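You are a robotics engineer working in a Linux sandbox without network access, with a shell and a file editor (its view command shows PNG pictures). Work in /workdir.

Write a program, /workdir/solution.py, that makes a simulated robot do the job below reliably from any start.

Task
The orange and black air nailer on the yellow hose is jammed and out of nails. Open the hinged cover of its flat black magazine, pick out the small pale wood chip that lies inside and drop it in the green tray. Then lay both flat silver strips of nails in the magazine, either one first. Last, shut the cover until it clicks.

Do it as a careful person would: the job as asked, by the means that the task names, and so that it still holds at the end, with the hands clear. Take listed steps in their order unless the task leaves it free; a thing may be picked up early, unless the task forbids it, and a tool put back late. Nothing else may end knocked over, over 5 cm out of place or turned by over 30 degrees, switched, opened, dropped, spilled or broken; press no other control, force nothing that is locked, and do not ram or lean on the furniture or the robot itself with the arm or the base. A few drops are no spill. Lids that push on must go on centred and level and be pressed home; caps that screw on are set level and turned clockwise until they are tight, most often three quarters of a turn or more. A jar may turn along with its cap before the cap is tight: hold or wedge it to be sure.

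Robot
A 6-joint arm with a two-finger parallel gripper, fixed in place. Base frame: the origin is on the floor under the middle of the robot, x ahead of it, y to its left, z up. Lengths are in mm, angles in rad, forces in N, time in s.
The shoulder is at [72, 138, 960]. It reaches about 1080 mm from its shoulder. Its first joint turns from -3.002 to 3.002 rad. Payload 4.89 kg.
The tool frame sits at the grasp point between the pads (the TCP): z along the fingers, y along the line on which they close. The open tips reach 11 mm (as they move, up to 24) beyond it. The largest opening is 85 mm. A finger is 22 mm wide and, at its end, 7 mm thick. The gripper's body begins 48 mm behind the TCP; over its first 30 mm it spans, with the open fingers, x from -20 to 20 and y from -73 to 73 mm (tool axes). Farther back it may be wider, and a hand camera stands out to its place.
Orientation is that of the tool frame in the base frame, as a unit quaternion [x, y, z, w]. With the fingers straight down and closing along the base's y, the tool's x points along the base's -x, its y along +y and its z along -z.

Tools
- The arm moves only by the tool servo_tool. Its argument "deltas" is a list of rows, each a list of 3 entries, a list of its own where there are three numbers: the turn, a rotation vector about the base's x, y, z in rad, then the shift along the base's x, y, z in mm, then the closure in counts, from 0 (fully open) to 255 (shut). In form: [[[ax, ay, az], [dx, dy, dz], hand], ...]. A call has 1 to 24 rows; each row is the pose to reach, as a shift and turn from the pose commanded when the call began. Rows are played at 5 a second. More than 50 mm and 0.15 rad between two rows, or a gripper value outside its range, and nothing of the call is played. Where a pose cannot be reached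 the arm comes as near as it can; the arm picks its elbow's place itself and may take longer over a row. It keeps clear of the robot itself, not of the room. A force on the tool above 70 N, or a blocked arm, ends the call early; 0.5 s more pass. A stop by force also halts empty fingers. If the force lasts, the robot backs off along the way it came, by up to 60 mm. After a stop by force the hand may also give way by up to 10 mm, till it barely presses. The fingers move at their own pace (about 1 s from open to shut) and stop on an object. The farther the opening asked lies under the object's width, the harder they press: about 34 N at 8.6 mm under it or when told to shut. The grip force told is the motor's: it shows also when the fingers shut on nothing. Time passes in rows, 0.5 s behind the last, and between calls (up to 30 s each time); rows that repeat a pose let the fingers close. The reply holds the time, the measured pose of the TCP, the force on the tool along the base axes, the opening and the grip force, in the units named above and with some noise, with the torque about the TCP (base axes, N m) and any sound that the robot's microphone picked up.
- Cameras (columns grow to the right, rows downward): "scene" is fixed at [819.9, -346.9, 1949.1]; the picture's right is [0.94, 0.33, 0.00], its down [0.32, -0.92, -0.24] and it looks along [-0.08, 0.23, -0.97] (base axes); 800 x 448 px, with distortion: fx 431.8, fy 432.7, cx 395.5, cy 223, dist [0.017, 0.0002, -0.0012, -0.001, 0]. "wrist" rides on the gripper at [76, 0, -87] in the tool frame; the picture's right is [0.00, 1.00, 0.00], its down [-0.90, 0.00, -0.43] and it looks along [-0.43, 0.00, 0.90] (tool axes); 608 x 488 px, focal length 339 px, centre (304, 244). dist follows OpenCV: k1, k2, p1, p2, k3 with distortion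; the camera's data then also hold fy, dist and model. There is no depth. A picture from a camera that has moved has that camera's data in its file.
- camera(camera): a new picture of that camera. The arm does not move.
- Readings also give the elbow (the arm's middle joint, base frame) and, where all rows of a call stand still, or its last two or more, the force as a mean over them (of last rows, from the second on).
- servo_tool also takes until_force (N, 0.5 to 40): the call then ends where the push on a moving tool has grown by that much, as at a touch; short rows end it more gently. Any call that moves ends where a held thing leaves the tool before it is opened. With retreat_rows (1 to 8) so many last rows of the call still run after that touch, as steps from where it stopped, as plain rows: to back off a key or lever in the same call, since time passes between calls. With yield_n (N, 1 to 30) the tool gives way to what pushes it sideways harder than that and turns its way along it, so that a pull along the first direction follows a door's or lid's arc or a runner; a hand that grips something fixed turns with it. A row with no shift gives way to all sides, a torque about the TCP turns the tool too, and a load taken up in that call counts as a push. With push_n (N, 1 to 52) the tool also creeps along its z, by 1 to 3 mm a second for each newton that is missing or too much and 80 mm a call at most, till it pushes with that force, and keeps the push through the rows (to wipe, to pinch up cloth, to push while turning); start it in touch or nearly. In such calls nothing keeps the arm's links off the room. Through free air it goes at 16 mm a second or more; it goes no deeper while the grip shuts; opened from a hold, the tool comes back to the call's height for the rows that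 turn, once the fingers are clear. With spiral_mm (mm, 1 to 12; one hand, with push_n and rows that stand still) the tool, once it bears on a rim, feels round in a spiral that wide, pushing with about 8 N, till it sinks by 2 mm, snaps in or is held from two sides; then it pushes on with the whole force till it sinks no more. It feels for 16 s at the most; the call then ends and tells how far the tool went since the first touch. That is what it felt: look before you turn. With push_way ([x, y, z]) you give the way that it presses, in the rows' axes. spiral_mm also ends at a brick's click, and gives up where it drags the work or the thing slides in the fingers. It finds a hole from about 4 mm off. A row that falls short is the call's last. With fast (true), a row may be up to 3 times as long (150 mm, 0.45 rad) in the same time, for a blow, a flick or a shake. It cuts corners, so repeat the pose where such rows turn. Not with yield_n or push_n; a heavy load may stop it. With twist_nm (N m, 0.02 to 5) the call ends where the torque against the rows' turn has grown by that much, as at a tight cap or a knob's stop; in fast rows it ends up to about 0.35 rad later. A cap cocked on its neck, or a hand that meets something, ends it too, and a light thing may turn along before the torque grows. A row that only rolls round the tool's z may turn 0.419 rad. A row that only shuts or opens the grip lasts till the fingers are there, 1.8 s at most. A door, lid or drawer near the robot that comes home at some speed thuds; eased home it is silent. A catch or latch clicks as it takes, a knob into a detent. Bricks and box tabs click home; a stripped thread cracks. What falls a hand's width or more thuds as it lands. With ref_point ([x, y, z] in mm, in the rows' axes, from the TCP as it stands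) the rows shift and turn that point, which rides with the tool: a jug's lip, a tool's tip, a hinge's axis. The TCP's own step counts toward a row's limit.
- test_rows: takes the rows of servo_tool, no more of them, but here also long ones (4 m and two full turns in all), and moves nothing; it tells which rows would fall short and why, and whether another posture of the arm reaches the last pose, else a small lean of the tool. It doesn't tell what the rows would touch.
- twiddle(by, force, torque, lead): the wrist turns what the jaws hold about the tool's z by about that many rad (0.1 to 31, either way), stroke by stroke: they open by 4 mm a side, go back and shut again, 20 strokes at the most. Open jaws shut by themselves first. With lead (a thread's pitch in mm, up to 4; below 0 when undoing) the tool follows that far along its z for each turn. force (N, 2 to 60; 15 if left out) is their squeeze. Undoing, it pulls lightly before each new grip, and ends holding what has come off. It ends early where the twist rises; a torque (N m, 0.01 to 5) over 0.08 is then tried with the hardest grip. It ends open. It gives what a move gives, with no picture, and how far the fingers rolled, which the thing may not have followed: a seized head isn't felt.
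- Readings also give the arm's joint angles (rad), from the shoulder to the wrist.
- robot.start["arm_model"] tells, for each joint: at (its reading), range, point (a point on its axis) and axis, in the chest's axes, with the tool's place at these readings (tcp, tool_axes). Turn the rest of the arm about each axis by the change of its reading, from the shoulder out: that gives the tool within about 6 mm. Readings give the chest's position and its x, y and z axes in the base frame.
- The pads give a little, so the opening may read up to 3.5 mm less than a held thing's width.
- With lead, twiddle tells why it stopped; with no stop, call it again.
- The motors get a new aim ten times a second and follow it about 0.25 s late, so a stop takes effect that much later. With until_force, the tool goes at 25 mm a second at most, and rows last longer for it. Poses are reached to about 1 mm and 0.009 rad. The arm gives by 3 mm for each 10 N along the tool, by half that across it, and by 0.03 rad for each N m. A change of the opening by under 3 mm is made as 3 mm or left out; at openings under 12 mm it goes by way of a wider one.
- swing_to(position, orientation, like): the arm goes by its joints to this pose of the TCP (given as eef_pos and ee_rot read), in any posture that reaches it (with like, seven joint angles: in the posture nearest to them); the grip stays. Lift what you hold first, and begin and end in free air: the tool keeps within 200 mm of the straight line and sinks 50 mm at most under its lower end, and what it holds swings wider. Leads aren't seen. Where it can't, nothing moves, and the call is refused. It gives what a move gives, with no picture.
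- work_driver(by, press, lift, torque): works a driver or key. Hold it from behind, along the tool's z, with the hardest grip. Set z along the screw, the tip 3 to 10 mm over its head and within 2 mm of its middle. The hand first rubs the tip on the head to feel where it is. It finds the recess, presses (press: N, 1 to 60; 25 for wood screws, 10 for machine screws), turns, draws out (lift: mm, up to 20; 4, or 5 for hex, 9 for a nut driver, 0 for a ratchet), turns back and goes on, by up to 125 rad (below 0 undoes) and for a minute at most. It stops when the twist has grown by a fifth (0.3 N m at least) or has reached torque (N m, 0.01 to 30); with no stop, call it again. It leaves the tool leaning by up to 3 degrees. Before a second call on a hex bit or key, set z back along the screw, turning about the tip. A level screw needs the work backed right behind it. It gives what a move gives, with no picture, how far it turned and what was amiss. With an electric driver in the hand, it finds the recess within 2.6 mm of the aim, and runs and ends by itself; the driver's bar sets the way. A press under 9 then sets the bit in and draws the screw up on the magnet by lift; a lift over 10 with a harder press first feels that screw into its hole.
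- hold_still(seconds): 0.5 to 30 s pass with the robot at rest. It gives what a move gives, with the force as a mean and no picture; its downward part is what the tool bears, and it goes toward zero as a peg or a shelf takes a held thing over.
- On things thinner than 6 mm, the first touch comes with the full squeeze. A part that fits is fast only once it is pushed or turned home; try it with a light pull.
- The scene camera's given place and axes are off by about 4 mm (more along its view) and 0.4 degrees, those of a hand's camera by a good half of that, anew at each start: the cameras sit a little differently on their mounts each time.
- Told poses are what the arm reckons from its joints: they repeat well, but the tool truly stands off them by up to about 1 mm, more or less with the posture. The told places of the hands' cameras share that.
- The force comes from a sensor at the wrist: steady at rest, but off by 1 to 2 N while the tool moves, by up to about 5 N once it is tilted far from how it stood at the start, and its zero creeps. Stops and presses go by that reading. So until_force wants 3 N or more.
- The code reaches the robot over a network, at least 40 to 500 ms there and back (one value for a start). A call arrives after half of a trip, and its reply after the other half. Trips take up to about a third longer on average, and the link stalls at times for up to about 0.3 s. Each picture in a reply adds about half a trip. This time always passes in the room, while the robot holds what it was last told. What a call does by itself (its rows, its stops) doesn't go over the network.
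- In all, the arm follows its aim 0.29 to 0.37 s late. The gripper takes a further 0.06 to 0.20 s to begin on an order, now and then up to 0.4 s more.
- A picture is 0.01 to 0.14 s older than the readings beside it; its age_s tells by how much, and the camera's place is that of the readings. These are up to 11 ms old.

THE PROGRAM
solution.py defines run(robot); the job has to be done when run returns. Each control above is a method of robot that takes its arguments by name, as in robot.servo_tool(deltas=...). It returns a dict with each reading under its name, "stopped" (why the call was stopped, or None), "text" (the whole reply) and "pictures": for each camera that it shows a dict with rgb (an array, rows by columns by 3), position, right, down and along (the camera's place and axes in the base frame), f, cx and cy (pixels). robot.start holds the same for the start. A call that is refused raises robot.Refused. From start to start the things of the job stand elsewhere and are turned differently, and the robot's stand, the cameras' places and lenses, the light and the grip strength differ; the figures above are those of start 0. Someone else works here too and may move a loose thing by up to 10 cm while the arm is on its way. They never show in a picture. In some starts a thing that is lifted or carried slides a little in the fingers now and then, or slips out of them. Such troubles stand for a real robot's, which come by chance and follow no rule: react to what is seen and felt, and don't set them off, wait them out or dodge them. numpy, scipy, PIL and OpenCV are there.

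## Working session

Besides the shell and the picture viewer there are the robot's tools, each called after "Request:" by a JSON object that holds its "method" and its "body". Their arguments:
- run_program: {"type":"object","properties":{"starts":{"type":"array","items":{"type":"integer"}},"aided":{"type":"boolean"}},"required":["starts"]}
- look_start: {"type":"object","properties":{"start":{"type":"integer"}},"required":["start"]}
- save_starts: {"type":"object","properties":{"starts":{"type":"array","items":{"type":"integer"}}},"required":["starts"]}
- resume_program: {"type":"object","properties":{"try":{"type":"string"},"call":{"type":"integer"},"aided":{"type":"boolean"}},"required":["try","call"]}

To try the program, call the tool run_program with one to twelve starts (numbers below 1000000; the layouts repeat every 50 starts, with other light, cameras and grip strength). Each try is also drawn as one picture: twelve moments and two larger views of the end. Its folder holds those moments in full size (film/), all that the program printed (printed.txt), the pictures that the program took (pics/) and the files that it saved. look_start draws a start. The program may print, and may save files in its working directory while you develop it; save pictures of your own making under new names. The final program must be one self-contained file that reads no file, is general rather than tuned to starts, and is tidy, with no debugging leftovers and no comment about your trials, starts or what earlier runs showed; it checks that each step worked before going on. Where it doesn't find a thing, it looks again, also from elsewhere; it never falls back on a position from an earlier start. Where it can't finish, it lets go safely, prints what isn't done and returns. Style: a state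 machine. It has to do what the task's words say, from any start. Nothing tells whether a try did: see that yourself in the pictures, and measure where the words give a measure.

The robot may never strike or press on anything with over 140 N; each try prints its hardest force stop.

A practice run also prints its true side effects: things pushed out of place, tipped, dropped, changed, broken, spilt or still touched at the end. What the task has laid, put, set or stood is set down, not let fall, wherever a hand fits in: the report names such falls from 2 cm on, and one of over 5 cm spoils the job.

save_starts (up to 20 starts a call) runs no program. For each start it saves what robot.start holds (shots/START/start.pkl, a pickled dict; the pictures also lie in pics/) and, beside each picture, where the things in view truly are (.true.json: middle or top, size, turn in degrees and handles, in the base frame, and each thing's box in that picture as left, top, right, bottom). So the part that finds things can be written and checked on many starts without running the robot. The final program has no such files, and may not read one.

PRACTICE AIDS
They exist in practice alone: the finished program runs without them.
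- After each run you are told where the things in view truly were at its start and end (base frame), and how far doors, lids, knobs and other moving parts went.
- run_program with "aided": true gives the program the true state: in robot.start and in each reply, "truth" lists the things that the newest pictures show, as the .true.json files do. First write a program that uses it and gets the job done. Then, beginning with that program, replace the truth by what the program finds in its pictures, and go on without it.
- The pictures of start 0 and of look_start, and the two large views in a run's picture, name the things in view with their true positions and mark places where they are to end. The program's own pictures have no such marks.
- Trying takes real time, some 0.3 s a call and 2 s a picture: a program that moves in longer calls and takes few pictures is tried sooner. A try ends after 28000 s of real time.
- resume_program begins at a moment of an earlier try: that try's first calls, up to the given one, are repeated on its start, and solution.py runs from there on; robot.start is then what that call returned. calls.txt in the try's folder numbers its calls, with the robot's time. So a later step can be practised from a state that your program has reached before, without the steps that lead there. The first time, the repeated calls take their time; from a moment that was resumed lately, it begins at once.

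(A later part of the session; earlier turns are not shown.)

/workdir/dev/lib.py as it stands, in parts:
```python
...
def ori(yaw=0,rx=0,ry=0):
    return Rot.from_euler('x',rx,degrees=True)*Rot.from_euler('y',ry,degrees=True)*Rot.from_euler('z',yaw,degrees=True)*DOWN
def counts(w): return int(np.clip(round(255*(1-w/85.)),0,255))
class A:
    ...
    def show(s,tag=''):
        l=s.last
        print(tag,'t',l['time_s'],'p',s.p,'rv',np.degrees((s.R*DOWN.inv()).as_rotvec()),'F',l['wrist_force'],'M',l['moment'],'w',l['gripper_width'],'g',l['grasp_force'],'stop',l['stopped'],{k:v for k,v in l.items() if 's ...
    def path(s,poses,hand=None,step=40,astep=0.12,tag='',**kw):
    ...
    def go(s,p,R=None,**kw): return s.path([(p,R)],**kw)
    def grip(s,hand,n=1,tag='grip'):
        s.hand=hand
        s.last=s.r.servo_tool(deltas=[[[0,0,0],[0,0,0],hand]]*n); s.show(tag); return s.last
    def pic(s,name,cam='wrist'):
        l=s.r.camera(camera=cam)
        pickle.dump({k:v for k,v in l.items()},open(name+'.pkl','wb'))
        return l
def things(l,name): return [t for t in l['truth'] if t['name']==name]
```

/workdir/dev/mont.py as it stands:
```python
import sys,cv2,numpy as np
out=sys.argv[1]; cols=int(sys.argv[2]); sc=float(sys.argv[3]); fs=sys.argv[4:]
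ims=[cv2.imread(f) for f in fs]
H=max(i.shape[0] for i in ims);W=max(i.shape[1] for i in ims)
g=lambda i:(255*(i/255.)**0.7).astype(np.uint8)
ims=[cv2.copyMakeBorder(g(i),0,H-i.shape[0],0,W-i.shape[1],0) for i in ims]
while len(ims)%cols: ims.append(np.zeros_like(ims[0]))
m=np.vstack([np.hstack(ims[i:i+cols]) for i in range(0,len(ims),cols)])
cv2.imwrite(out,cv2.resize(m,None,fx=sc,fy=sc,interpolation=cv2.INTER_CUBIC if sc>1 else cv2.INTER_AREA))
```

View /workdir/v/a.png

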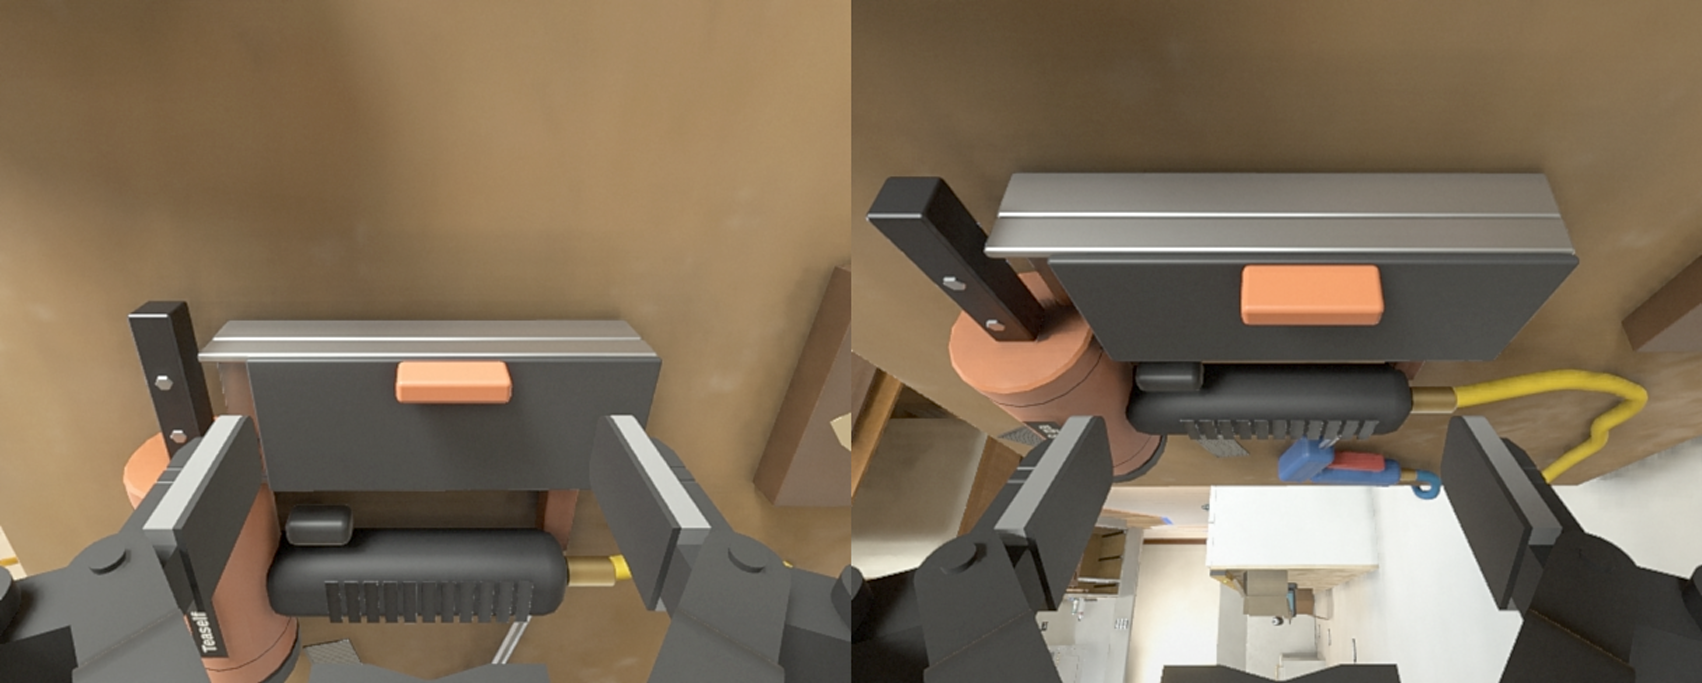

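```bash
cd /workdir; cat > dev/geo.py <<'E'
import json,numpy as np,cv2
np.set_printoptions(precision=1,suppress=True,linewidth=200)
def load(path):
    c=json.load(open(path[:-4]+'.json')); c={k:(np.array(v,float) if isinstance(v,list) else v) for k,v in c.items()}
    c['rgb']=cv2.imread(path)[:,:,::-1].copy(); return c
def ray(c,u,v): 
    d=c['along']+c['right']*(u-c['cx'])/c['f']+c['down']*(v-c['cy'])/c['f']; return d/np.linalg.norm(d)
def onplane(c,u,v,z,ax=2):
    d=ray(c,u,v); return c['position']+d*(z-c['position'][ax])/d[ax]
def tri(obs):
    A=np.zeros((3,3));b=np.zeros(3)
    for c,u,v in obs:
        d=ray(c,u,v);P=np.eye(3)-np.outer(d,d);A+=P;b+=P@c['position']
    return np.linalg.solve(A,b)
def proj(c,P):
    d=np.asarray(P,float)-c['position'];z=d@c['along']
    return np.stack([c['cx']+c['f']*(d@c['right'])/z,c['cy']+c['f']*(d@c['down'])/z],-1)
E
cat > /tmp/m.py <<'E'
import sys;sys.path.insert(0,'dev')
from geo import *
a,b,c,d=[load(f'runs/004_start0/pics/00{i}_wrist.png') for i in (2,4,7,9)]
M=np.array([820,-198,900])
A=lambda u,v:(a,u/1.3,v/1.3);B=lambda u,v:(b,u/1.3-608,v/1.3);C=lambda u,v:(c,u/1.4,v/1.4);D=lambda u,v:(d,u/1.4-608,v/1.4)
for n,o in dict(cov_near_hinge=[A(339,125),B(1084,28)],cov_near_free=[A(452,125),B(1290,28),C(247,361),D(1049,262)],cov_far_free=[A(439,365),B(1255,433),C(661,360),D(1578,262)],cov_far_hinge=[A(349,365),B(1115,433),D(1499,359)],
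  mag_near_top=[A(453,86),C(200,357),D(986,252)],mag_near_bot=[C(226,321),D(1013,174)],mag_far_bot=[C(627,321),D(1546,174)],mag_mid=[C(213,339),D(999,215)],
  tab_top_near_in=[A(434,229),B(1253,220),C(398,402),D(1243,323)],tab_top_far_in=[A(433,296),B(1251,333),C(510,402),D(1383,323)],tab_bot_near_out=[C(402,362),D(1245,266)],tab_bot_far_out=[C(506,362),D(1379,266)],
  nose_top=[A(490,75),C(180,316),D(920,217)],nose_top2=[A(490,42),C(130,316),D(868,217)]).items():
    print(n,tri(o)-M)
print(onplane(*B(1283,275),938)-M,onplane(*B(1251,275),938)-M)
E
python3 /tmp/m.py
```

```text
cov_near_hinge [-67.7 -31.3  18.3]
cov_near_free [-67.7  31.6  17.9]
cov_far_free [88.9 31.5 17.8]
cov_far_hinge [ 91.  -33.   15.9]
mag_near_top [-87.2  31.5  14.1]
mag_near_bot [-89.8  31.2 -20.6]
mag_far_bot [ 90.2  31.4 -19.9]
mag_mid [-88.4  31.3  -1.6]
tab_top_near_in [-11.3  22.1  32.2]
tab_top_far_in [29.7 23.6 33.8]
tab_bot_near_out [-9.4 31.5 19.1]
tab_bot_far_out [29.9 31.4 19. ]
nose_top [-91.4  50.4  17.9]
nose_top2 [-107.5   49.6   17.3]
[ 4.7 32.5 38. ] [ 4.7 21.8 38. ]
```

```bash
cd /workdir; cat > dev/t2.py <<'E'
def run(robot):
    a=A(robot)
    M=np.array(things(robot.start,'nailer magazine')[0]['top'])
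    a.go(M+[20,110,120],ori(-90))
    for w in (85,56,40,32,15,0):
        a.go(M+[20,110,12],ori(-90),hand=counts(w),tag=f'w{w} {counts(w)}')
        a.grip(counts(w),2)
        l=a.go(M+[20,110,-15],step=3,until_force=4,tag='touch')
        if w==85: print(l['text'])
        l=a.last=robot.hold_still(seconds=0.5); a.show('  still')
    print(l['text'])
    a.go(M+[20,110,100],ori(-90),hand=counts(58))
    R0=ori(-90,-30)
    T=M+[10,27,25.5]; z=R0.apply([0,0,1]); P=T-22.7*z
    a.path([(P-40*z,R0)]); a.pic('a')
    a.path([(P,R0)],step=8)
    a.grip(255,3); a.pic('b')
    H=M+[0,-32,18]
    def arc(t):
        Q=Rot.from_euler('x',t,degrees=True); return (H+Q.apply(P-H),Q*R0)
    for t0,t1,st in ((0,3,1),(3,6,1),(6,10,1),(10,20,2),(20,50,5),(50,80,5),(80,90,2),(90,95,1)):
        l=a.path([arc(t) for t in np.arange(t0+st,t1+.1,st)],tag=f'arc{t1}')
        print([x for x in l['text'].split('\n') if 'sound' in x or 'click' in x])
    l=a.pic('c'); print(things(l,'nailer magazine cover'))
    a.grip(counts(58),3)
    p,R=arc(95); a.go(p-40*R.apply([0,0,1]),R,step=15)
    l=a.pic('d'); print(things(l,'nailer magazine cover'))
    a.go(M+[0,-40,160],ori(-90))
    a.go(M+[0,-10,120],ori(-90))
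    l=a.pic('e'); print([t for t in l['truth'] if 'chip' in t['name'] or 'nailer' in t['name']])
E
cat dev/lib.py dev/t2.py > solution.py
```

```text
(no output)
```

Request:
{"method": "run_program", "body": {"starts": [0], "aided": true}}

```text
start 0: the program ran to its end; ended at 65 s after 46 calls; force stops 0; side effects: none; picture: runs/005_start0/film.png
truly, at the start (base frame, mm): nailer magazine cover middle [831.0, -194.0, 918.0], turned to -0.0 degrees (shut 0.0, open 95.0); sorting tray middle [1075.0, 39.0, 897.0], turned -33.0 degrees; brad strip middle [768.0, -446.0, 881.0], turned -166.0 degrees; nailer magazine top [820.0, -198.0, 900.0], turned 90.0 degrees; brad strip middle [640.0, -421.0, 881.0], turned 126.0 degrees; nailing block middle [680.0, 0.0, 899.0], turned -10.0 degrees; spare charger middle [730.0, 220.0, 905.0], turned -94.0 degrees
truly, at the end (base frame, mm): nailer magazine cover middle [829.0, -222.0, 953.0], turned to 77.2 degrees (shut 0.0, open 95.0); wood chip middle [818.0, -198.0, 902.0], turned -90.0 degrees; sorting tray middle [1075.0, 39.0, 897.0], turned -33.0 degrees; brad strip middle [768.0, -446.0, 881.0], turned -166.0 degrees; nailer magazine top [818.0, -198.0, 900.0], turned 90.0 degrees; brad strip middle [640.0, -421.0, 881.0], turned 126.0 degrees; brad nailer trigger middle [769.0, -259.0, 910.0], slid to -0.0 (shut 0.0, open 6.0); brad nailer middle [802.0, -254.0, 909.0], turned 90.0 degrees; nailing block middle [680.0, 0.0, 899.0], turned -10.0 degrees; walnut panel middle [1080.0, -200.0, 889.0], turned 0.0 degrees; blow gun trigger middle [891.0, -475.0, 892.0], slid to -0.0 (shut 0.0, open 8.0); blow gun middle [911.0, -435.0, 892.0], turned 75.0 degrees
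truly, parts that move: nailer magazine cover turns from 0 (shut) to 95 (open) degrees: -0 at the start, -0 to 77.3 on the way, 77.2 at the end; brad nailer trigger slides from 0 (shut) to 6 (open) mm: -0 at the start, -0 to -0 on the way, -0 at the end; blow gun trigger slides from 0 (shut) to 8 (open) mm: -0 at the start, -0 to -0 on the way, -0 at the end
-15.33 -15.58 -89.03] F [0.6, 1.6, 0.4] M [0.46, -0.07, 0.17] w 39.9 g 34.2 stop None {}
[]
arc20 t 51.8 p [ 829.9 -173.5  968. ] rv [ -7.64  -8.02 -89.67] F [1.9, 4.4, 3.5] M [0.25, 0.58, -0.25] w 39.9 g 33.7 stop None {}
[]
arc50 t 53.8 p [ 829.3 -206.1  990.2] rv [ 15.71  15.84 -88.67] F [-1.9, 5.3, 5.1] M [0.06, 0.04, 0.02] w 39.9 g 33.9 stop None {}
[]
arc80 t 55.8 p [ 828.6 -239.5  993.2] rv [ 35.63  35.37 -84.66] F [3.3, 2.4, 6.2] M [-0.14, 0.69, 0.46] w 39.9 g 33.7 stop None {}
[]
arc90 t 56.8 p [ 828.5 -239.8  993. ] rv [ 36.18  35.53 -84.72] F [10.2, 1.1, 10.7] M [-0.3, 0.19, 0.32] w 39.9 g 34.3 stop None {}
[]
arc95 t 57.8 p [ 828.3 -240.   992.7] rv [ 37.11  36.07 -84.5 ] F [12.2, 0.9, 9.9] M [-0.2, 0.18, 0.44] w 39.9 g 33.4 stop None {}
[]
[{'name': 'nailer magazine cover', 'centre': [829.0, -222.0, 953.0], 'handles': [[828.0, -228.0, 979.0]], 'moves': 'turns', 'axis': [1.0, 0.01, 0.0], 'pivot': [818.0, -230.0, 918.0], 'now': 77.3, 'shut_open': [0.0, 95.0]}]
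grip t 60.6 p [ 828.1 -239.9  992.7] rv [ 37.14  36.1  -84.57] F [2.0, 1.9, -0.3] M [-0.23, 0.23, 0.2] w 58.5 g 0.0 stop None {'mean force': [2.06, 1.92, -0.33]}
 t 61.6 p [ 827.5 -241.1  991.5] rv [ 37.57  36.66 -84.93] F [2.3, 1.7, -0.1] M [-0.26, 0.24, 0.22] w 58.5 g 0.0 stop None {}
[{'name': 'nailer magazine cover', 'centre': [829.0, -222.0, 953.0], 'handles': [[828.0, -228.0, 979.0]], 'moves': 'turns', 'axis': [1.0, 0.01, 0.0], 'pivot': [818.0, -230.0, 918.0], 'now': 77.2, 'shut_open': [0.0, 95.0]}]
 t 64.0 p [ 819.5 -237.6 1060.8] rv [  0.     0.38 -89.84] F [1.4, -0.3, -0.3] M [0.05, 0.17, 0.0] w 58.5 g 0.0 stop None {}
 t 65.2 p [ 820.1 -207.6 1019.7] rv [ -0.25  -0.25 -90.32] F [0.4, -1.3, 0.0] M [0.21, 0.03, 0.02] w 58.5 g 0.0 stop None {}
[{'name': 'nailer magazine cover', 'centre': [829.0, -222.0, 953.0], 'handles': [[828.0, -228.0, 979.0]], 'moves': 'turns', 'axis': [1.0, 0.01, 0.0], 'pivot': [818.0, -230.0, 918.0], 'now': 77.2, 'shut_open': [0.0, 95.0]}, {'name': 'wood chip', 'centre': [818.0, -198.0, 902.0], 'size': [20.0, 8.0, 3.0], 'yaw': -90.0, 'tilt': 0, 'foot_top_z': [900.0, 903.0]}, {'name': 'nailer magazine', 'top': [818.0, -198.0, 900.0], 'size': [54.0, 160.0], 'yaw': 90.0}, {'name': 'brad nailer trigger', 'centre': [769.0, -259.0, 910.0], 'moves': 'slides', 'axis': [0.01, -1.0, -0.01], 'now': -0.0, 'shut_open': [0.0, 6.0]}, {'name': 'brad nailer', 'centre': [802.0, -254.0, 909.0], 'size': [213.0, 224.0, 59.0], 'yaw': 90.0, 'tilt': 0, 'foot_top_z': [879.0, 940.0]}]
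```

```bash
cd /workdir; grep -v "^\[{" runs/005_start0/printed.txt | cut -c1-260; ls runs/005_start0/pics; python3 dev/mont.py v/a.png 3 1 runs/005_start0/pics/0[1-9]*_wrist.png
```

```text
 t 3.5 p [ 840.3  -88.  1019.6] rv [ -0.13   0.38 -90.  ] F [0.8, -0.1, -0.3] M [0.01, 0.12, 0.0] w 85.1 g 0.0 stop None {}
w85 0 t 4.9 p [839.2 -88.5 912.6] rv [  0.    -0.51 -89.92] F [-0.2, 0.1, -0.3] M [-0.01, -0.04, 0.0] w 85.1 g 0.2 stop None {}
grip t 6.1 p [839.2 -88.4 912.7] rv [  0.    -0.51 -89.92] F [-0.2, 0.2, -0.1] M [-0.02, -0.03, 0.01] w 85.1 g 0.1 stop None {'mean force': [-0.15, 0.02, -0.17]}
touch t 8.7 p [839.9 -87.8 891.3] rv [  0.    -0.38 -89.92] F [1.2, -0.5, 1.6] M [0.06, 0.16, 0.01] w 85.1 g 0.7 stop stopped in row 10: the force on the tool changed by as much as was asked; the commanded pose now lies on the row's line, as far along as the t
time_s: 8.7
eef_pos: [839.9, -87.8, 891.3]
ee_rot: [0.707, 0.708, 0.0, 0.003]
wrist_force: [1.2, -0.5, 1.6]
moment: [0.06, 0.16, 0.01]
gripper_width: 85.1
grasp_force: 0.7
joint angles: [-0.283, 0.789, 0.0, 1.112, 1.906, 1.574, 1.286]
elbow: [350.8, -77.0, 1260.0]
joints allow a turn about the tool's z of: [1.745, -4.189]
chest position: [-0.1, -0.0, 959.9]
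chest axes: [[1.0, 0.0, 0.0], [0.0, 1.0, 0.0], [0.0, 0.0, 1.0]]
stopped in row 10: the force on the tool changed by as much as was asked; the commanded pose now lies on the row's line, as far along as the tool got
  still t 9.8 p [839.9 -87.8 891.3] rv [  0.    -0.51 -89.92] F [0.9, -0.5, 1.2] M [0.07, 0.13, 0.02] w 85.1 g 0.3 stop None {'mean force': [0.94, -0.59, 1.0]}
w56 87 t 11.5 p [840.  -88.1 912. ] rv [  0.25   0.13 -89.92] F [0.3, -0.2, 0.4] M [0.04, 0.03, 0.0] w 56.2 g 0.0 stop None {}
grip t 12.7 p [840.  -88.1 911.9] rv [  0.25   0.13 -89.92] F [0.2, -0.3, 0.2] M [0.04, 0.02, 0.0] w 56.2 g 0.1 stop None {'mean force': [0.09, -0.24, 0.16]}
touch t 14.5 p [840.2 -87.9 900.1] rv [  0.25   0.13 -89.92] F [0.4, 0.0, 1.5] M [-0.04, 0.01, 0.01] w 56.2 g 0.0 stop stopped in row 6: the force on the tool changed by as much as was asked; the commanded pose now lies on the row's line, as far along as the t
  still t 15.6 p [840.2 -87.9 900.1] rv [  0.25   0.13 -89.92] F [0.4, 0.0, 0.4] M [-0.01, 0.04, 0.0] w 56.2 g 0.0 stop None {'mean force': [0.15, -0.08, 0.8]}
w40 135 t 17.3 p [840.2 -88.1 911.6] rv [  0.25   0.13 -89.92] F [0.2, -0.7, -0.7] M [0.09, 0.03, -0.01] w 40.3 g 0.1 stop None {}
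grip t 18.5 p [840.2 -88.1 911.6] rv [  0.25   0.13 -89.92] F [0.4, -0.6, -0.6] M [0.08, 0.05, -0.01] w 40.3 g 0.0 stop None {'mean force': [0.34, -0.67, -0.65]}
touch t 20.2 p [840.4 -88.1 902.7] rv [  0.25   0.13 -89.92] F [1.0, 0.3, 0.9] M [-0.06, 0.08, 0.02] w 40.3 g 0.1 stop stopped in row 5: the force on the tool changed by as much as was asked; the commanded pose now lies on the row's line, as far along as the t
  still t 21.3 p [840.4 -88.2 902.7] rv [  0.25   0.13 -89.92] F [0.5, 0.4, 0.6] M [-0.06, 0.06, 0.01] w 40.3 g 0.0 stop None {'mean force': [0.46, 0.27, 0.59]}
w32 159 t 22.9 p [839.8 -87.6 911.8] rv [ -0.51  -0.13 -90.4 ] F [1.2, -0.5, -0.2] M [0.07, 0.17, -0.02] w 32.3 g 0.0 stop None {}
grip t 24.1 p [839.8 -87.6 911.8] rv [ -0.51  -0.13 -90.4 ] F [1.0, -0.7, -0.1] M [0.11, 0.14, -0.02] w 32.3 g 0.1 stop None {'mean force': [1.06, -0.61, -0.22]}
touch t 25.8 p [839.8 -87.5 903.8] rv [ -0.51  -0.13 -90.4 ] F [0.2, -0.5, 1.4] M [0.1, 0.04, 0.01] w 32.3 g 0.1 stop stopped in row 5: the force on the tool changed by as much as was asked; the commanded pose now lies on the row's line, as far along as the to
  still t 26.9 p [839.8 -87.5 903.8] rv [ -0.51  -0.13 -90.4 ] F [0.2, -0.5, 0.9] M [0.08, 0.02, 0.02] w 32.3 g 0.0 stop None {'mean force': [0.12, -0.63, 0.98]}
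w15 210 t 28.5 p [840.1 -88.8 911.7] rv [  0.25   0.   -89.84] F [0.2, -0.5, -0.7] M [0.08, 0.02, -0.02] w 15.2 g 0.1 stop None {}
grip t 29.7 p [840.1 -88.7 911.7] rv [  0.25   0.   -89.84] F [0.2, -0.6, -0.9] M [0.08, 0.03, -0.02] w 15.2 g 0.2 stop None {'mean force': [0.33, -0.54, -0.61]}
touch t 31.3 p [839.8 -87.9 904.4] rv [  0.13   0.13 -89.84] F [0.3, -0.7, 1.0] M [0.04, -0.01, 0.01] w 15.2 g 0.3 stop stopped in row 5: the force on the tool changed by as much as was asked; the commanded pose now lies on the row's line, as far along as the 
  still t 32.5 p [839.8 -87.8 904.4] rv [  0.25   0.   -89.84] F [0.1, -0.6, 0.1] M [0.08, 0.0, 0.01] w 15.2 g 0.0 stop None {'mean force': [0.31, -0.73, 0.29]}
w0 255 t 34.1 p [840.1 -88.6 912.3] rv [  0.25   0.   -89.84] F [0.8, -0.2, -0.9] M [0.04, 0.1, -0.02] w 0.0 g 25.0 stop None {}
grip t 35.3 p [840.1 -88.6 912.2] rv [  0.25   0.   -89.84] F [0.9, 0.0, -1.0] M [0.01, 0.12, -0.01] w 0.0 g 24.8 stop None {'mean force': [0.74, -0.09, -0.96]}
touch t 37.0 p [840.2 -88.3 904.2] rv [  0.25   0.   -89.84] F [-0.2, -0.1, 0.8] M [-0.01, -0.06, 0.01] w 0.0 g 24.6 stop stopped in row 5: the force on the tool changed by as much as was asked; the commanded pose now lies on the row's line, as far along as th
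  still t 38.1 p [840.1 -88.3 904.2] rv [  0.25   0.   -89.84] F [-0.2, 0.1, 0.3] M [-0.02, -0.05, 0.01] w 0.0 g 25.1 stop None {'mean force': [-0.15, -0.07, 0.52]}
time_s: 38.1
eef_pos: [840.1, -88.3, 904.2]
ee_rot: [0.706, 0.708, 0.002, 0.0]
wrist_force: [-0.2, 0.1, 0.3]
mean force: [-0.15, -0.07, 0.52]
moment: [-0.02, -0.05, 0.01]
gripper_width: 0.0
grasp_force: 25.1
joint angles: [-0.286, 0.78, 0.0, 1.091, 1.871, 1.567, 1.283]
elbow: [349.1, -78.1, 1262.0]
chest position: [-0.1, -0.0, 959.9]
chest axes: [[1.0, 0.0, 0.0], [0.0, 1.0, 0.0], [0.0, 0.0, 1.0]]
 t 39.5 p [ 839.7  -88.  1000.4] rv [ -0.13  -0.13 -90.4 ] F [0.0, -0.7, -0.5] M [0.09, 0.0, -0.02] w 58.1 g 0.0 stop None {}
 t 41.3 p [ 830.5 -140.   980.2] rv [-23.77 -23.52 -87.64] F [-0.1, -1.8, 0.3] M [0.26, -0.03, 0.01] w 58.1 g 0.1 stop None {}
 t 43.4 p [ 829.9 -159.2  944.4] rv [-23.9  -23.51 -87.63] F [0.5, -1.6, 1.0] M [0.28, 0.02, -0.01] w 57.8 g 0.1 stop None {}
grip t 45.4 p [ 830.  -158.7  944.4] rv [-23.78 -23.53 -87.81] F [-1.1, 0.6, 1.8] M [0.26, 0.31, -0.5] w 39.9 g 33.8 stop None {'mean force': [0.26, -1.09, 1.24]}
arc3 t 47.1 p [ 830.  -160.7  949.5] rv [-21.15 -21.02 -88.19] F [-1.7, 1.4, 0.4] M [0.28, -0.19, 0.02] w 39.9 g 34.1 stop None {}
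[]
arc6 t 48.5 p [ 830.3 -162.5  952.5] rv [-18.81 -18.81 -88.56] F [1.6, 2.8, 0.1] M [0.15, -0.03, 0.1] w 39.9 g 33.8 stop None {}
[]
arc10 t 50.1 p [ 830.1 -165.1  957.3] rv [-15.33 -15.58 -89.03] F [0.6, 1.6, 0.4] M [0.46, -0.07, 0.17] w 39.9 g 34.2 stop None {}
[]
arc20 t 51.8 p [ 829.9 -173.5  968. ] rv [ -7.64  -8.02 -89.67] F [1.9, 4.4, 3.5] M [0.25, 0.58, -0.25] w 39.9 g 33.7 stop None {}
[]
arc50 t 53.8 p [ 829.3 -206.1  990.2] rv [ 15.71  15.84 -88.67] F [-1.9, 5.3, 5.1] M [0.06, 0.04, 0.02] w 39.9 g 33.9 stop None {}
[]
arc80 t 55.8 p [ 828.6 -239.5  993.2] rv [ 35.63  35.37 -84.66] F [3.3, 2.4, 6.2] M [-0.14, 0.69, 0.46] w 39.9 g 33.7 stop None {}
[]
arc90 t 56.8 p [ 828.5 -239.8  993. ] rv [ 36.18  35.53 -84.72] F [10.2, 1.1, 10.7] M [-0.3, 0.19, 0.32] w 39.9 g 34.3 stop None {}
[]
arc95 t 57.8 p [ 828.3 -240.   992.7] rv [ 37.11  36.07 -84.5 ] F [12.2, 0.9, 9.9] M [-0.2, 0.18, 0.44] w 39.9 g 33.4 stop None {}
[]
grip t 60.6 p [ 828.1 -239.9  992.7] rv [ 37.14  36.1  -84.57] F [2.0, 1.9, -0.3] M [-0.23, 0.23, 0.2] w 58.5 g 0.0 stop None {'mean force': [2.06, 1.92, -0.33]}
 t 61.6 p [ 827.5 -241.1  991.5] rv [ 37.57  36.66 -84.93] F [2.3, 1.7, -0.1] M [-0.26, 0.24, 0.22] w 58.5 g 0.0 stop None {}
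 t 64.0 p [ 819.5 -237.6 1060.8] rv [  0.     0.38 -89.84] F [1.4, -0.3, -0.3] M [0.05, 0.17, 0.0] w 58.5 g 0.0 stop None {}
 t 65.2 p [ 820.1 -207.6 1019.7] rv [ -0.25  -0.25 -90.32] F [0.4, -1.3, 0.0] M [0.21, 0.03, 0.02] w 58.5 g 0.0 stop None {}
000_scene.json
000_scene.png
000_wrist.json
000_wrist.png
035_wrist.json
035_wrist.png
039_wrist.json
039_wrist.png
050_wrist.json
050_wrist.png
053_wrist.json
053_wrist.png
057_wrist.json
057_wrist.png
```

View /workdir/v/a.png

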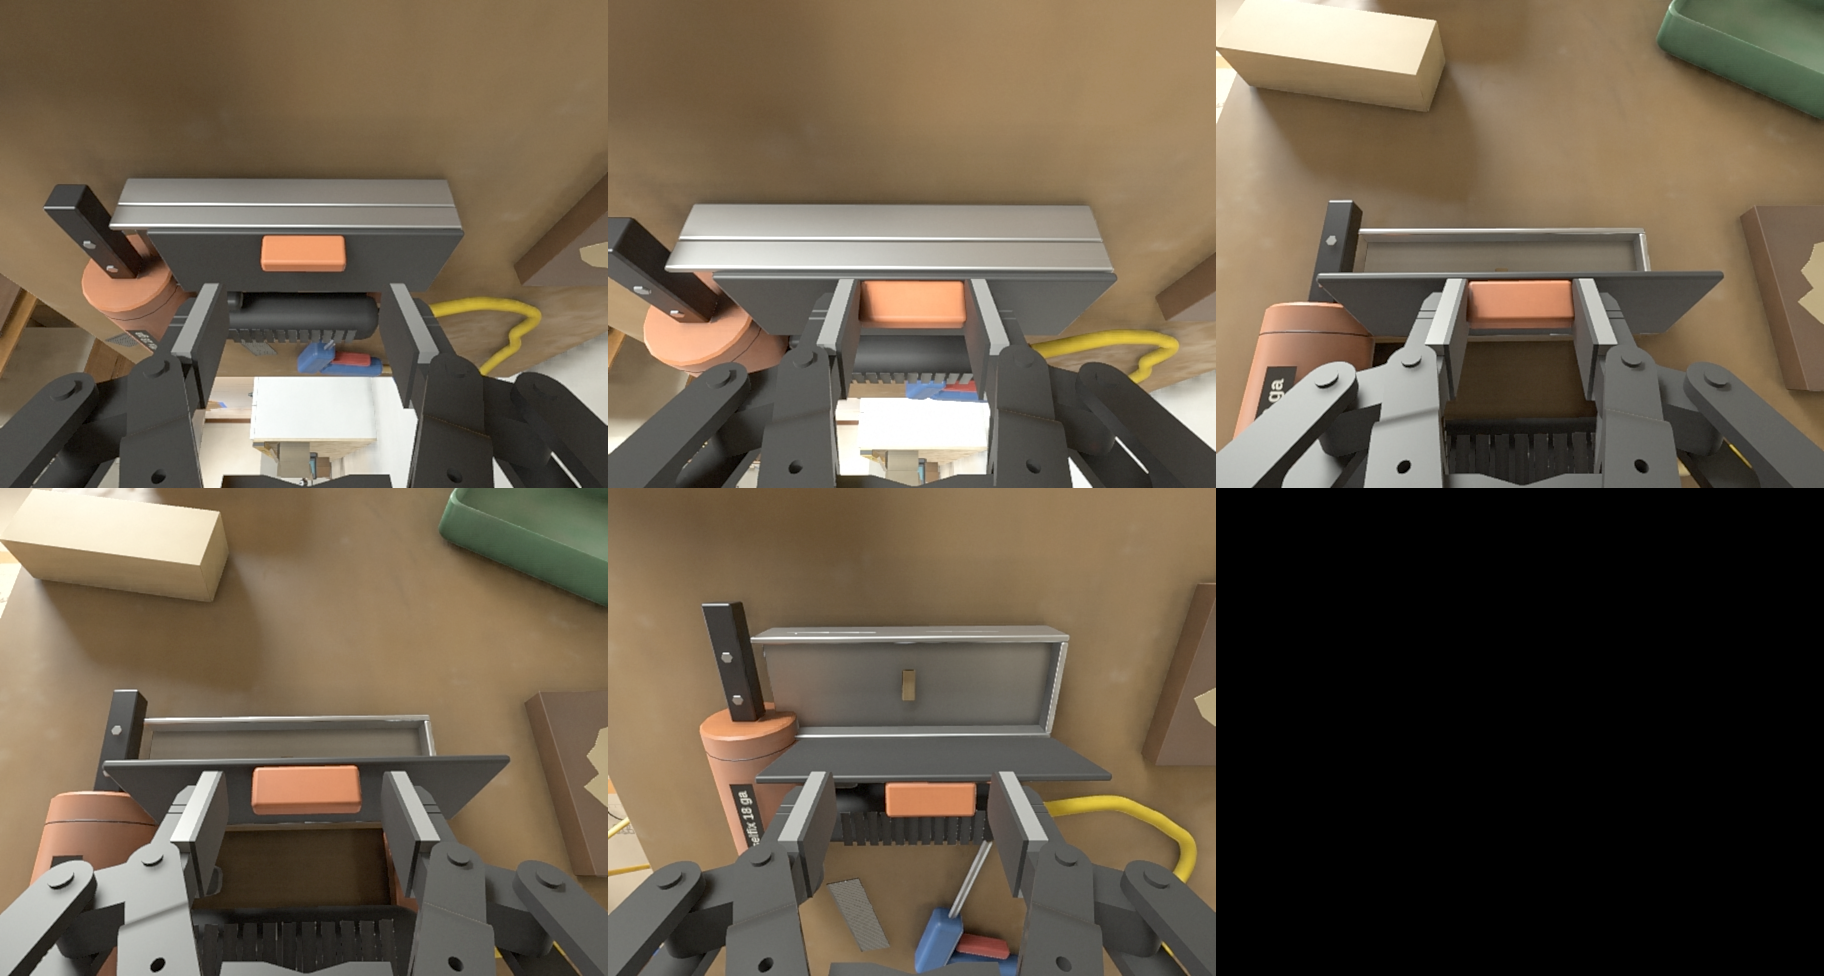

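```bash
cd /workdir; cat > dev/kin.py <<'E'
import numpy as np
from scipy.spatial.transform import Rotation as Rot
DOWN=Rot.from_quat([0,1,0,0])
def ori(yaw=0,rx=0,ry=0):
    return Rot.from_euler('x',rx,degrees=True)*Rot.from_euler('y',ry,degrees=True)*Rot.from_euler('z',yaw,degrees=True)*DOWN
def stretch(p,R):
    z=R.apply([0,0,1]);W=np.array(p)-242*z-[60,0,960]
    r=np.hypot(*W[:2]);q1=np.arctan2(W[1],W[0])-np.arcsin(134/r)
    n=np.array([-np.sin(q1),np.cos(q1),0]);a=np.cross(z,n);a/=np.linalg.norm(a)
    V=W-100*a-134*n
    x=R.apply([1,0,0]); q7=np.arctan2(np.cross(-a,x)@z,-a@x)
    return np.linalg.norm(V),np.degrees(np.arccos(z@n)),q7
if __name__=='__main__':
    print(stretch([462.5,100.2,1196.1],DOWN),np.hypot(292.4,478.2))
    print(stretch([828.6,-239.5,993.2],Rot.from_rotvec(np.radians([35.63,35.37,-84.66]))*DOWN))
    print(stretch([840,-88,891.3],ori(-90)))
    for M in ([870,-198,900],[820,-198,900],[870,-98,900],[570,-398,900],[920,-198,900]):
        M=np.array(M);print(M)
        for t0 in (-30,-45,-60,-70,-80):
            R0=ori(90,t0);P=M+[10,25,28]-22.7*R0.apply([0,0,1]);H=M+[0,-32,18]
            o=[]
            for t in (0,50,95):
                Q=Rot.from_euler('x',t,degrees=True);o.append(stretch(H+Q.apply(P-H),Q*R0))
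            Rr=Q*R0; o.append(stretch(H+Q.apply(P-H)-30*Rr.apply([0,0,1]),Rr))
            print('  ',t0,np.round(o,1).tolist())
        print('   place',[np.round(stretch(M+[0,10,35],ori(0,-25)),1),np.round(stretch(M+[0,40,130],ori(0,-25)),1)],'look',[np.round(stretch(M+[0,0,h],ori(0,0)),1)[0] for h in(100,150,200,250)])
E
python3 dev/kin.py
```

```text
(np.float64(560.5008723164963), np.float64(90.0), np.float64(-0.08497563898966849)) 560.5113736580195
(np.float64(816.815621123802), np.float64(55.27743606661559), np.float64(0.7460295764864834))
(np.float64(695.3672851298046), np.float64(90.0), np.float64(1.2868987826510423))
[ 870 -198  900]
   -30 [[734.4, 119.3, -1.8], [809.1, 72.5, -2.1], [907.0, 45.0, -2.7], [925.0, 46.0, -2.7]]
   -45 [[724.0, 134.4, -1.8], [789.1, 85.4, -2.0], [877.4, 52.2, -2.4], [894.7, 52.9, -2.5]]
   -60 [[717.2, 149.6, -1.8], [770.1, 99.4, -1.9], [851.1, 61.7, -2.3], [866.9, 62.0, -2.3]]
   -70 [[715.5, 159.6, -1.8], [758.2, 109.1, -1.9], [834.7, 69.0, -2.2], [849.3, 69.2, -2.2]]
   -80 [[718.7, 169.5, -1.9], [747.0, 119.0, -1.9], [818.8, 77.0, -2.1], [832.0, 77.1, -2.1]]
   place [array([ 7.273e+02,  1.140e+02, -3.000e-01]), array([ 7.547e+02,  1.143e+02, -3.000e-01])] look [np.float64(776.1), np.float64(795.6), np.float64(817.7), np.float64(842.2)]
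[ 820 -198  900]
   -30 [[685.4, 119.2, -1.8], [765.1, 72.8, -2.1], [866.9, 46.6, -2.7], [885.6, 47.6, -2.7]]
   -45 [[674.2, 134.3, -1.8], [743.7, 85.5, -2.0], [836.8, 53.4, -2.5], [854.9, 54.1, -2.5]]
   -60 [[667.0, 149.5, -1.8], [723.4, 99.3, -1.9], [809.3, 62.4, -2.3], [825.9, 62.8, -2.3]]
   -70 [[665.2, 159.6, -1.8], [710.7, 109.0, -1.9], [792.0, 69.5, -2.2], [807.3, 69.7, -2.2]]
   -80 [[668.9, 169.4, -1.9], [698.8, 118.9, -1.9], [775.1, 77.2, -2.1], [789.0, 77.3, -2.1]]
   place [array([ 6.785e+02,  1.139e+02, -3.000e-01]), array([ 7.077e+02,  1.142e+02, -3.000e-01])] look [np.float64(730.5), np.float64(751.2), np.float64(774.6), np.float64(800.4)]
[870 -98 900]
   -30 [[736.7, 119.9, -1.7], [780.7, 71.6, -2.0], [855.7, 41.0, -2.6], [872.0, 42.1, -2.6]]
   -45 [[733.1, 135.0, -1.6], [769.1, 85.2, -1.9], [830.3, 49.3, -2.3], [846.1, 50.0, -2.4]]
   -60 [[731.6, 150.0, -1.5], [758.6, 99.7, -1.8], [810.6, 59.8, -2.2], [825.2, 60.1, -2.2]]
   -70 [[732.4, 159.8, -1.4], [752.2, 109.7, -1.8], [799.3, 67.7, -2.1], [813.0, 67.9, -2.1]]
   -80 [[738.2, 169.3, -1.2], [746.2, 119.7, -1.7], [788.7, 76.3, -2.0], [801.4, 76.3, -2.0]]
   place [array([ 7.239e+02,  1.147e+02, -2.000e-01]), array([ 7.557e+02,  1.148e+02, -1.000e-01])] look [np.float64(759.1), np.float64(779.1), np.float64(801.7), np.float64(826.7)]
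[ 570 -398  900]
   -30 [[491.0, 113.1, -2.3], [670.6, 78.5, -2.5], [830.7, 64.6, -2.9], [855.6, 65.3, -2.9]]
   -45 [[460.8, 126.0, -2.3], [623.4, 86.8, -2.5], [792.8, 67.9, -2.8], [816.8, 68.4, -2.8]]
   -60 [[448.2, 138.7, -2.4], [576.1, 96.9, -2.4], [749.4, 72.7, -2.7], [771.4, 73.0, -2.7]]
   -70 [[456.7, 146.1, -2.6], [545.6, 104.3, -2.4], [718.1, 76.7, -2.6], [738.2, 76.9, -2.6]]
   -80 [[484.9, 151.5, -2.8], [517.3, 112.3, -2.4], [685.6, 81.5, -2.6], [703.4, 81.6, -2.6]]
   place [array([501.3, 108.2,  -0.8]), array([527.6, 108.8,  -0.8])] look [np.float64(602.9), np.float64(627.8), np.float64(655.7), np.float64(686.0)]
[ 920 -198  900]
   -30 [[783.6, 119.3, -1.8], [853.9, 72.2, -2.1], [947.9, 43.5, -2.6], [965.3, 44.5, -2.6]]
   -45 [[773.7, 134.5, -1.8], [835.1, 85.4, -2.0], [918.8, 51.2, -2.4], [935.4, 51.8, -2.4]]
   -60 [[767.4, 149.6, -1.7], [817.2, 99.5, -1.9], [893.7, 61.1, -2.2], [908.8, 61.4, -2.2]]
   -70 [[765.7, 159.6, -1.8], [805.9, 109.2, -1.9], [878.2, 68.6, -2.1], [892.0, 68.8, -2.2]]
   -80 [[768.5, 169.5, -1.9], [795.5, 119.1, -1.8], [863.2, 76.8, -2.1], [875.7, 76.9, -2.1]]
   place [array([ 7.763e+02,  1.141e+02, -3.000e-01]), array([ 8.020e+02,  1.144e+02, -2.000e-01])] look [np.float64(822.1), np.float64(840.6), np.float64(861.6), np.float64(884.9)]
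```

```bash
cd /workdir; cat > dev/lib.py <<'E'
import numpy as np, cv2, pickle
from scipy.spatial.transform import Rotation as Rot
np.set_printoptions(precision=1,suppress=True,linewidth=200)
DOWN=Rot.from_quat([0,1,0,0])
def ori(yaw=0,rx=0,ry=0):
    return Rot.from_euler('x',rx,degrees=True)*Rot.from_euler('y',ry,degrees=True)*Rot.from_euler('z',yaw,degrees=True)*DOWN
def RX(t): return Rot.from_euler('x',t,degrees=True)
def counts(w): return int(np.clip(round(255*(1-w/85.)),0,255))
def tiplen(w): return float(np.interp(w,[0,15,32,40,56,70,85],[24.3,24.4,23.7,22.7,20.1,16.5,11.3]))
STD={'stopped','text','time_s','eef_pos','ee_rot','wrist_force','moment','gripper_width','grasp_force','joint angles','elbow',"joints allow a turn about the tool's z of",'chest position','chest axes','truth','pictures','mean force','arm_model'}
class A:
    def __init__(s,robot,hand=0):
        s.r=robot; s.last=robot.start; s.hand=hand; s.n=0; s.cmd=(s.p,s.R); s.M=np.zeros(3)
    @property
    def p(s): return np.array(s.last['eef_pos'],float)
    @property
    def R(s): return Rot.from_quat(s.last['ee_rot'])
    def show(s,tag=''):
        l=s.last
        extra=[x[:110] for x in l['text'].split('\n') if x.split(':')[0] not in STD]
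        print(tag,'t',l['time_s'],'p',s.p-s.M,'err',s.p-s.cmd[0],np.degrees((s.R*s.cmd[1].inv()).as_rotvec()),'F',l.get('mean force',l['wrist_force']),'M',l['moment'],'w',l['gripper_width'],'g',l['grasp_force'],extra)
    def path(s,poses,hand=None,step=40,astep=0.12,tag='',cont=False,**kw):
        if hand is not None: s.hand=hand
        rows=[];p0,R0=s.cmd if cont else (s.p,s.R);p,R=p0,R0
        for q,Q in poses:
            q=np.array(q,float);Q=R if Q is None else Q
            rv=(Q*R.inv()).as_rotvec()
            n=max(1,int(np.ceil(max(np.linalg.norm(q-p)/step,np.linalg.norm(rv)/astep))))
            for i in range(1,n+1): rows.append((p+(q-p)*i/n,Rot.from_rotvec(rv*i/n)*R))
            p,R=q,Q
        while rows:
            part,rows=rows[:24],rows[24:]
            s.last=s.r.servo_tool(deltas=[[(Q*R0.inv()).as_rotvec().tolist(),(q-p0).tolist(),s.hand] for q,Q in part],**kw)
            p0,R0=s.cmd=part[-1]
            if s.last['stopped']: s.cmd=(s.p,s.R); break
        s.show(tag); return s.last
    def go(s,p,R=None,**kw): return s.path([(p,R)],**kw)
    def by(s,d,**kw): return s.path([(s.cmd[0]+d,s.cmd[1])],cont=True,**kw)
    def grip(s,hand,n=1,tag='grip'):
        s.hand=hand
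        s.last=s.r.servo_tool(deltas=[[[0,0,0],[0,0,0],hand]]*n); s.show(tag); return s.last
    def pic(s,name='',cam='wrist',show=()):
        l=s.r.camera(camera=cam); s.n+=1
        pickle.dump({k:v for k,v in l.items()},open(f'p{s.n:02d}{name}.pkl','wb'))
        brief(l,show)
        return l
def things(l,name): return [t for t in l['truth'] if t['name']==name]
def brief(l,names):
    for n in names:
        for t in l['truth']:
            if t['name'].endswith(n): print('    T',n,{k:t[k] for k in ('centre','top','yaw','tilt','now','foot_top_z') if k in t})
E
cat > dev/t3.py <<'E'
def run(robot):
    a=A(robot)
    M=np.array(things(robot.start,'nailer magazine')[0]['top']); a.M=M
    a.path([(M+[-100,0,200],ori(0)),(M+[-30,0,160],ori(0))]); a.pic()
    a.go(M+[0,30,140],ori(90),hand=counts(58)); a.pic()
    R0=ori(90,-55)
    T=M+[10,22.5,32]; z=R0.apply([0,0,1]); P=T-22.7*z
    a.path([(P-40*z,R0)]); a.pic()
    a.path([(P,R0)],step=10)
    a.grip(255,3)
    H=M+[0,-32,18]
    def arc(t): return (H+RX(t).apply(P-H),RX(t)*R0)
    for t in (1,2,3,4,5,7):
        l=a.path([arc(t)]*3,tag=f'arc{t}',cont=True); brief(l,['cover'])
    l=a.path([arc(t) for t in range(10,51,4)]+[arc(50)]*2,tag=f'arc50',cont=True); brief(l,['cover','magazine'])
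    a.grip(counts(58),3)
    p,R=arc(50); a.go(p-40*R.apply([0,0,1]),R,step=15)
    a.pic(show=['cover','chip'])
    # push upright with the shut fingers
    R1=ori(0,-50,-20)
    a.go(M+[-20,40,150],ori(0),hand=255)
    z=R1.apply([0,0,1])
    tip=lambda t,r: H+[-10,0,0]+RX(t).apply([0,r,-9])
    a.go(tip(50,50)+[0,35,10]-24.3*z,R1); a.pic(show=['cover','chip'])
    a.go(tip(45,50)-24.3*z,R1,step=10)
    for t in (60,75,85,92,96,100,104,108):
        l=a.path([(tip(t,50)-24.3*z,R1)]*3,step=5,cont=True,tag=f'push{t}'); brief(l,['cover'])
        if things(l,'nailer magazine cover')[0]['now']>94.5: break
    a.by([0,30,20])
    a.go(M+[0,10,130],ori(-90),hand=counts(22)); a.pic(show=['cover','chip','magazine'])
E
cat dev/lib.py dev/t3.py > solution.py
```

```text
(no output)
```

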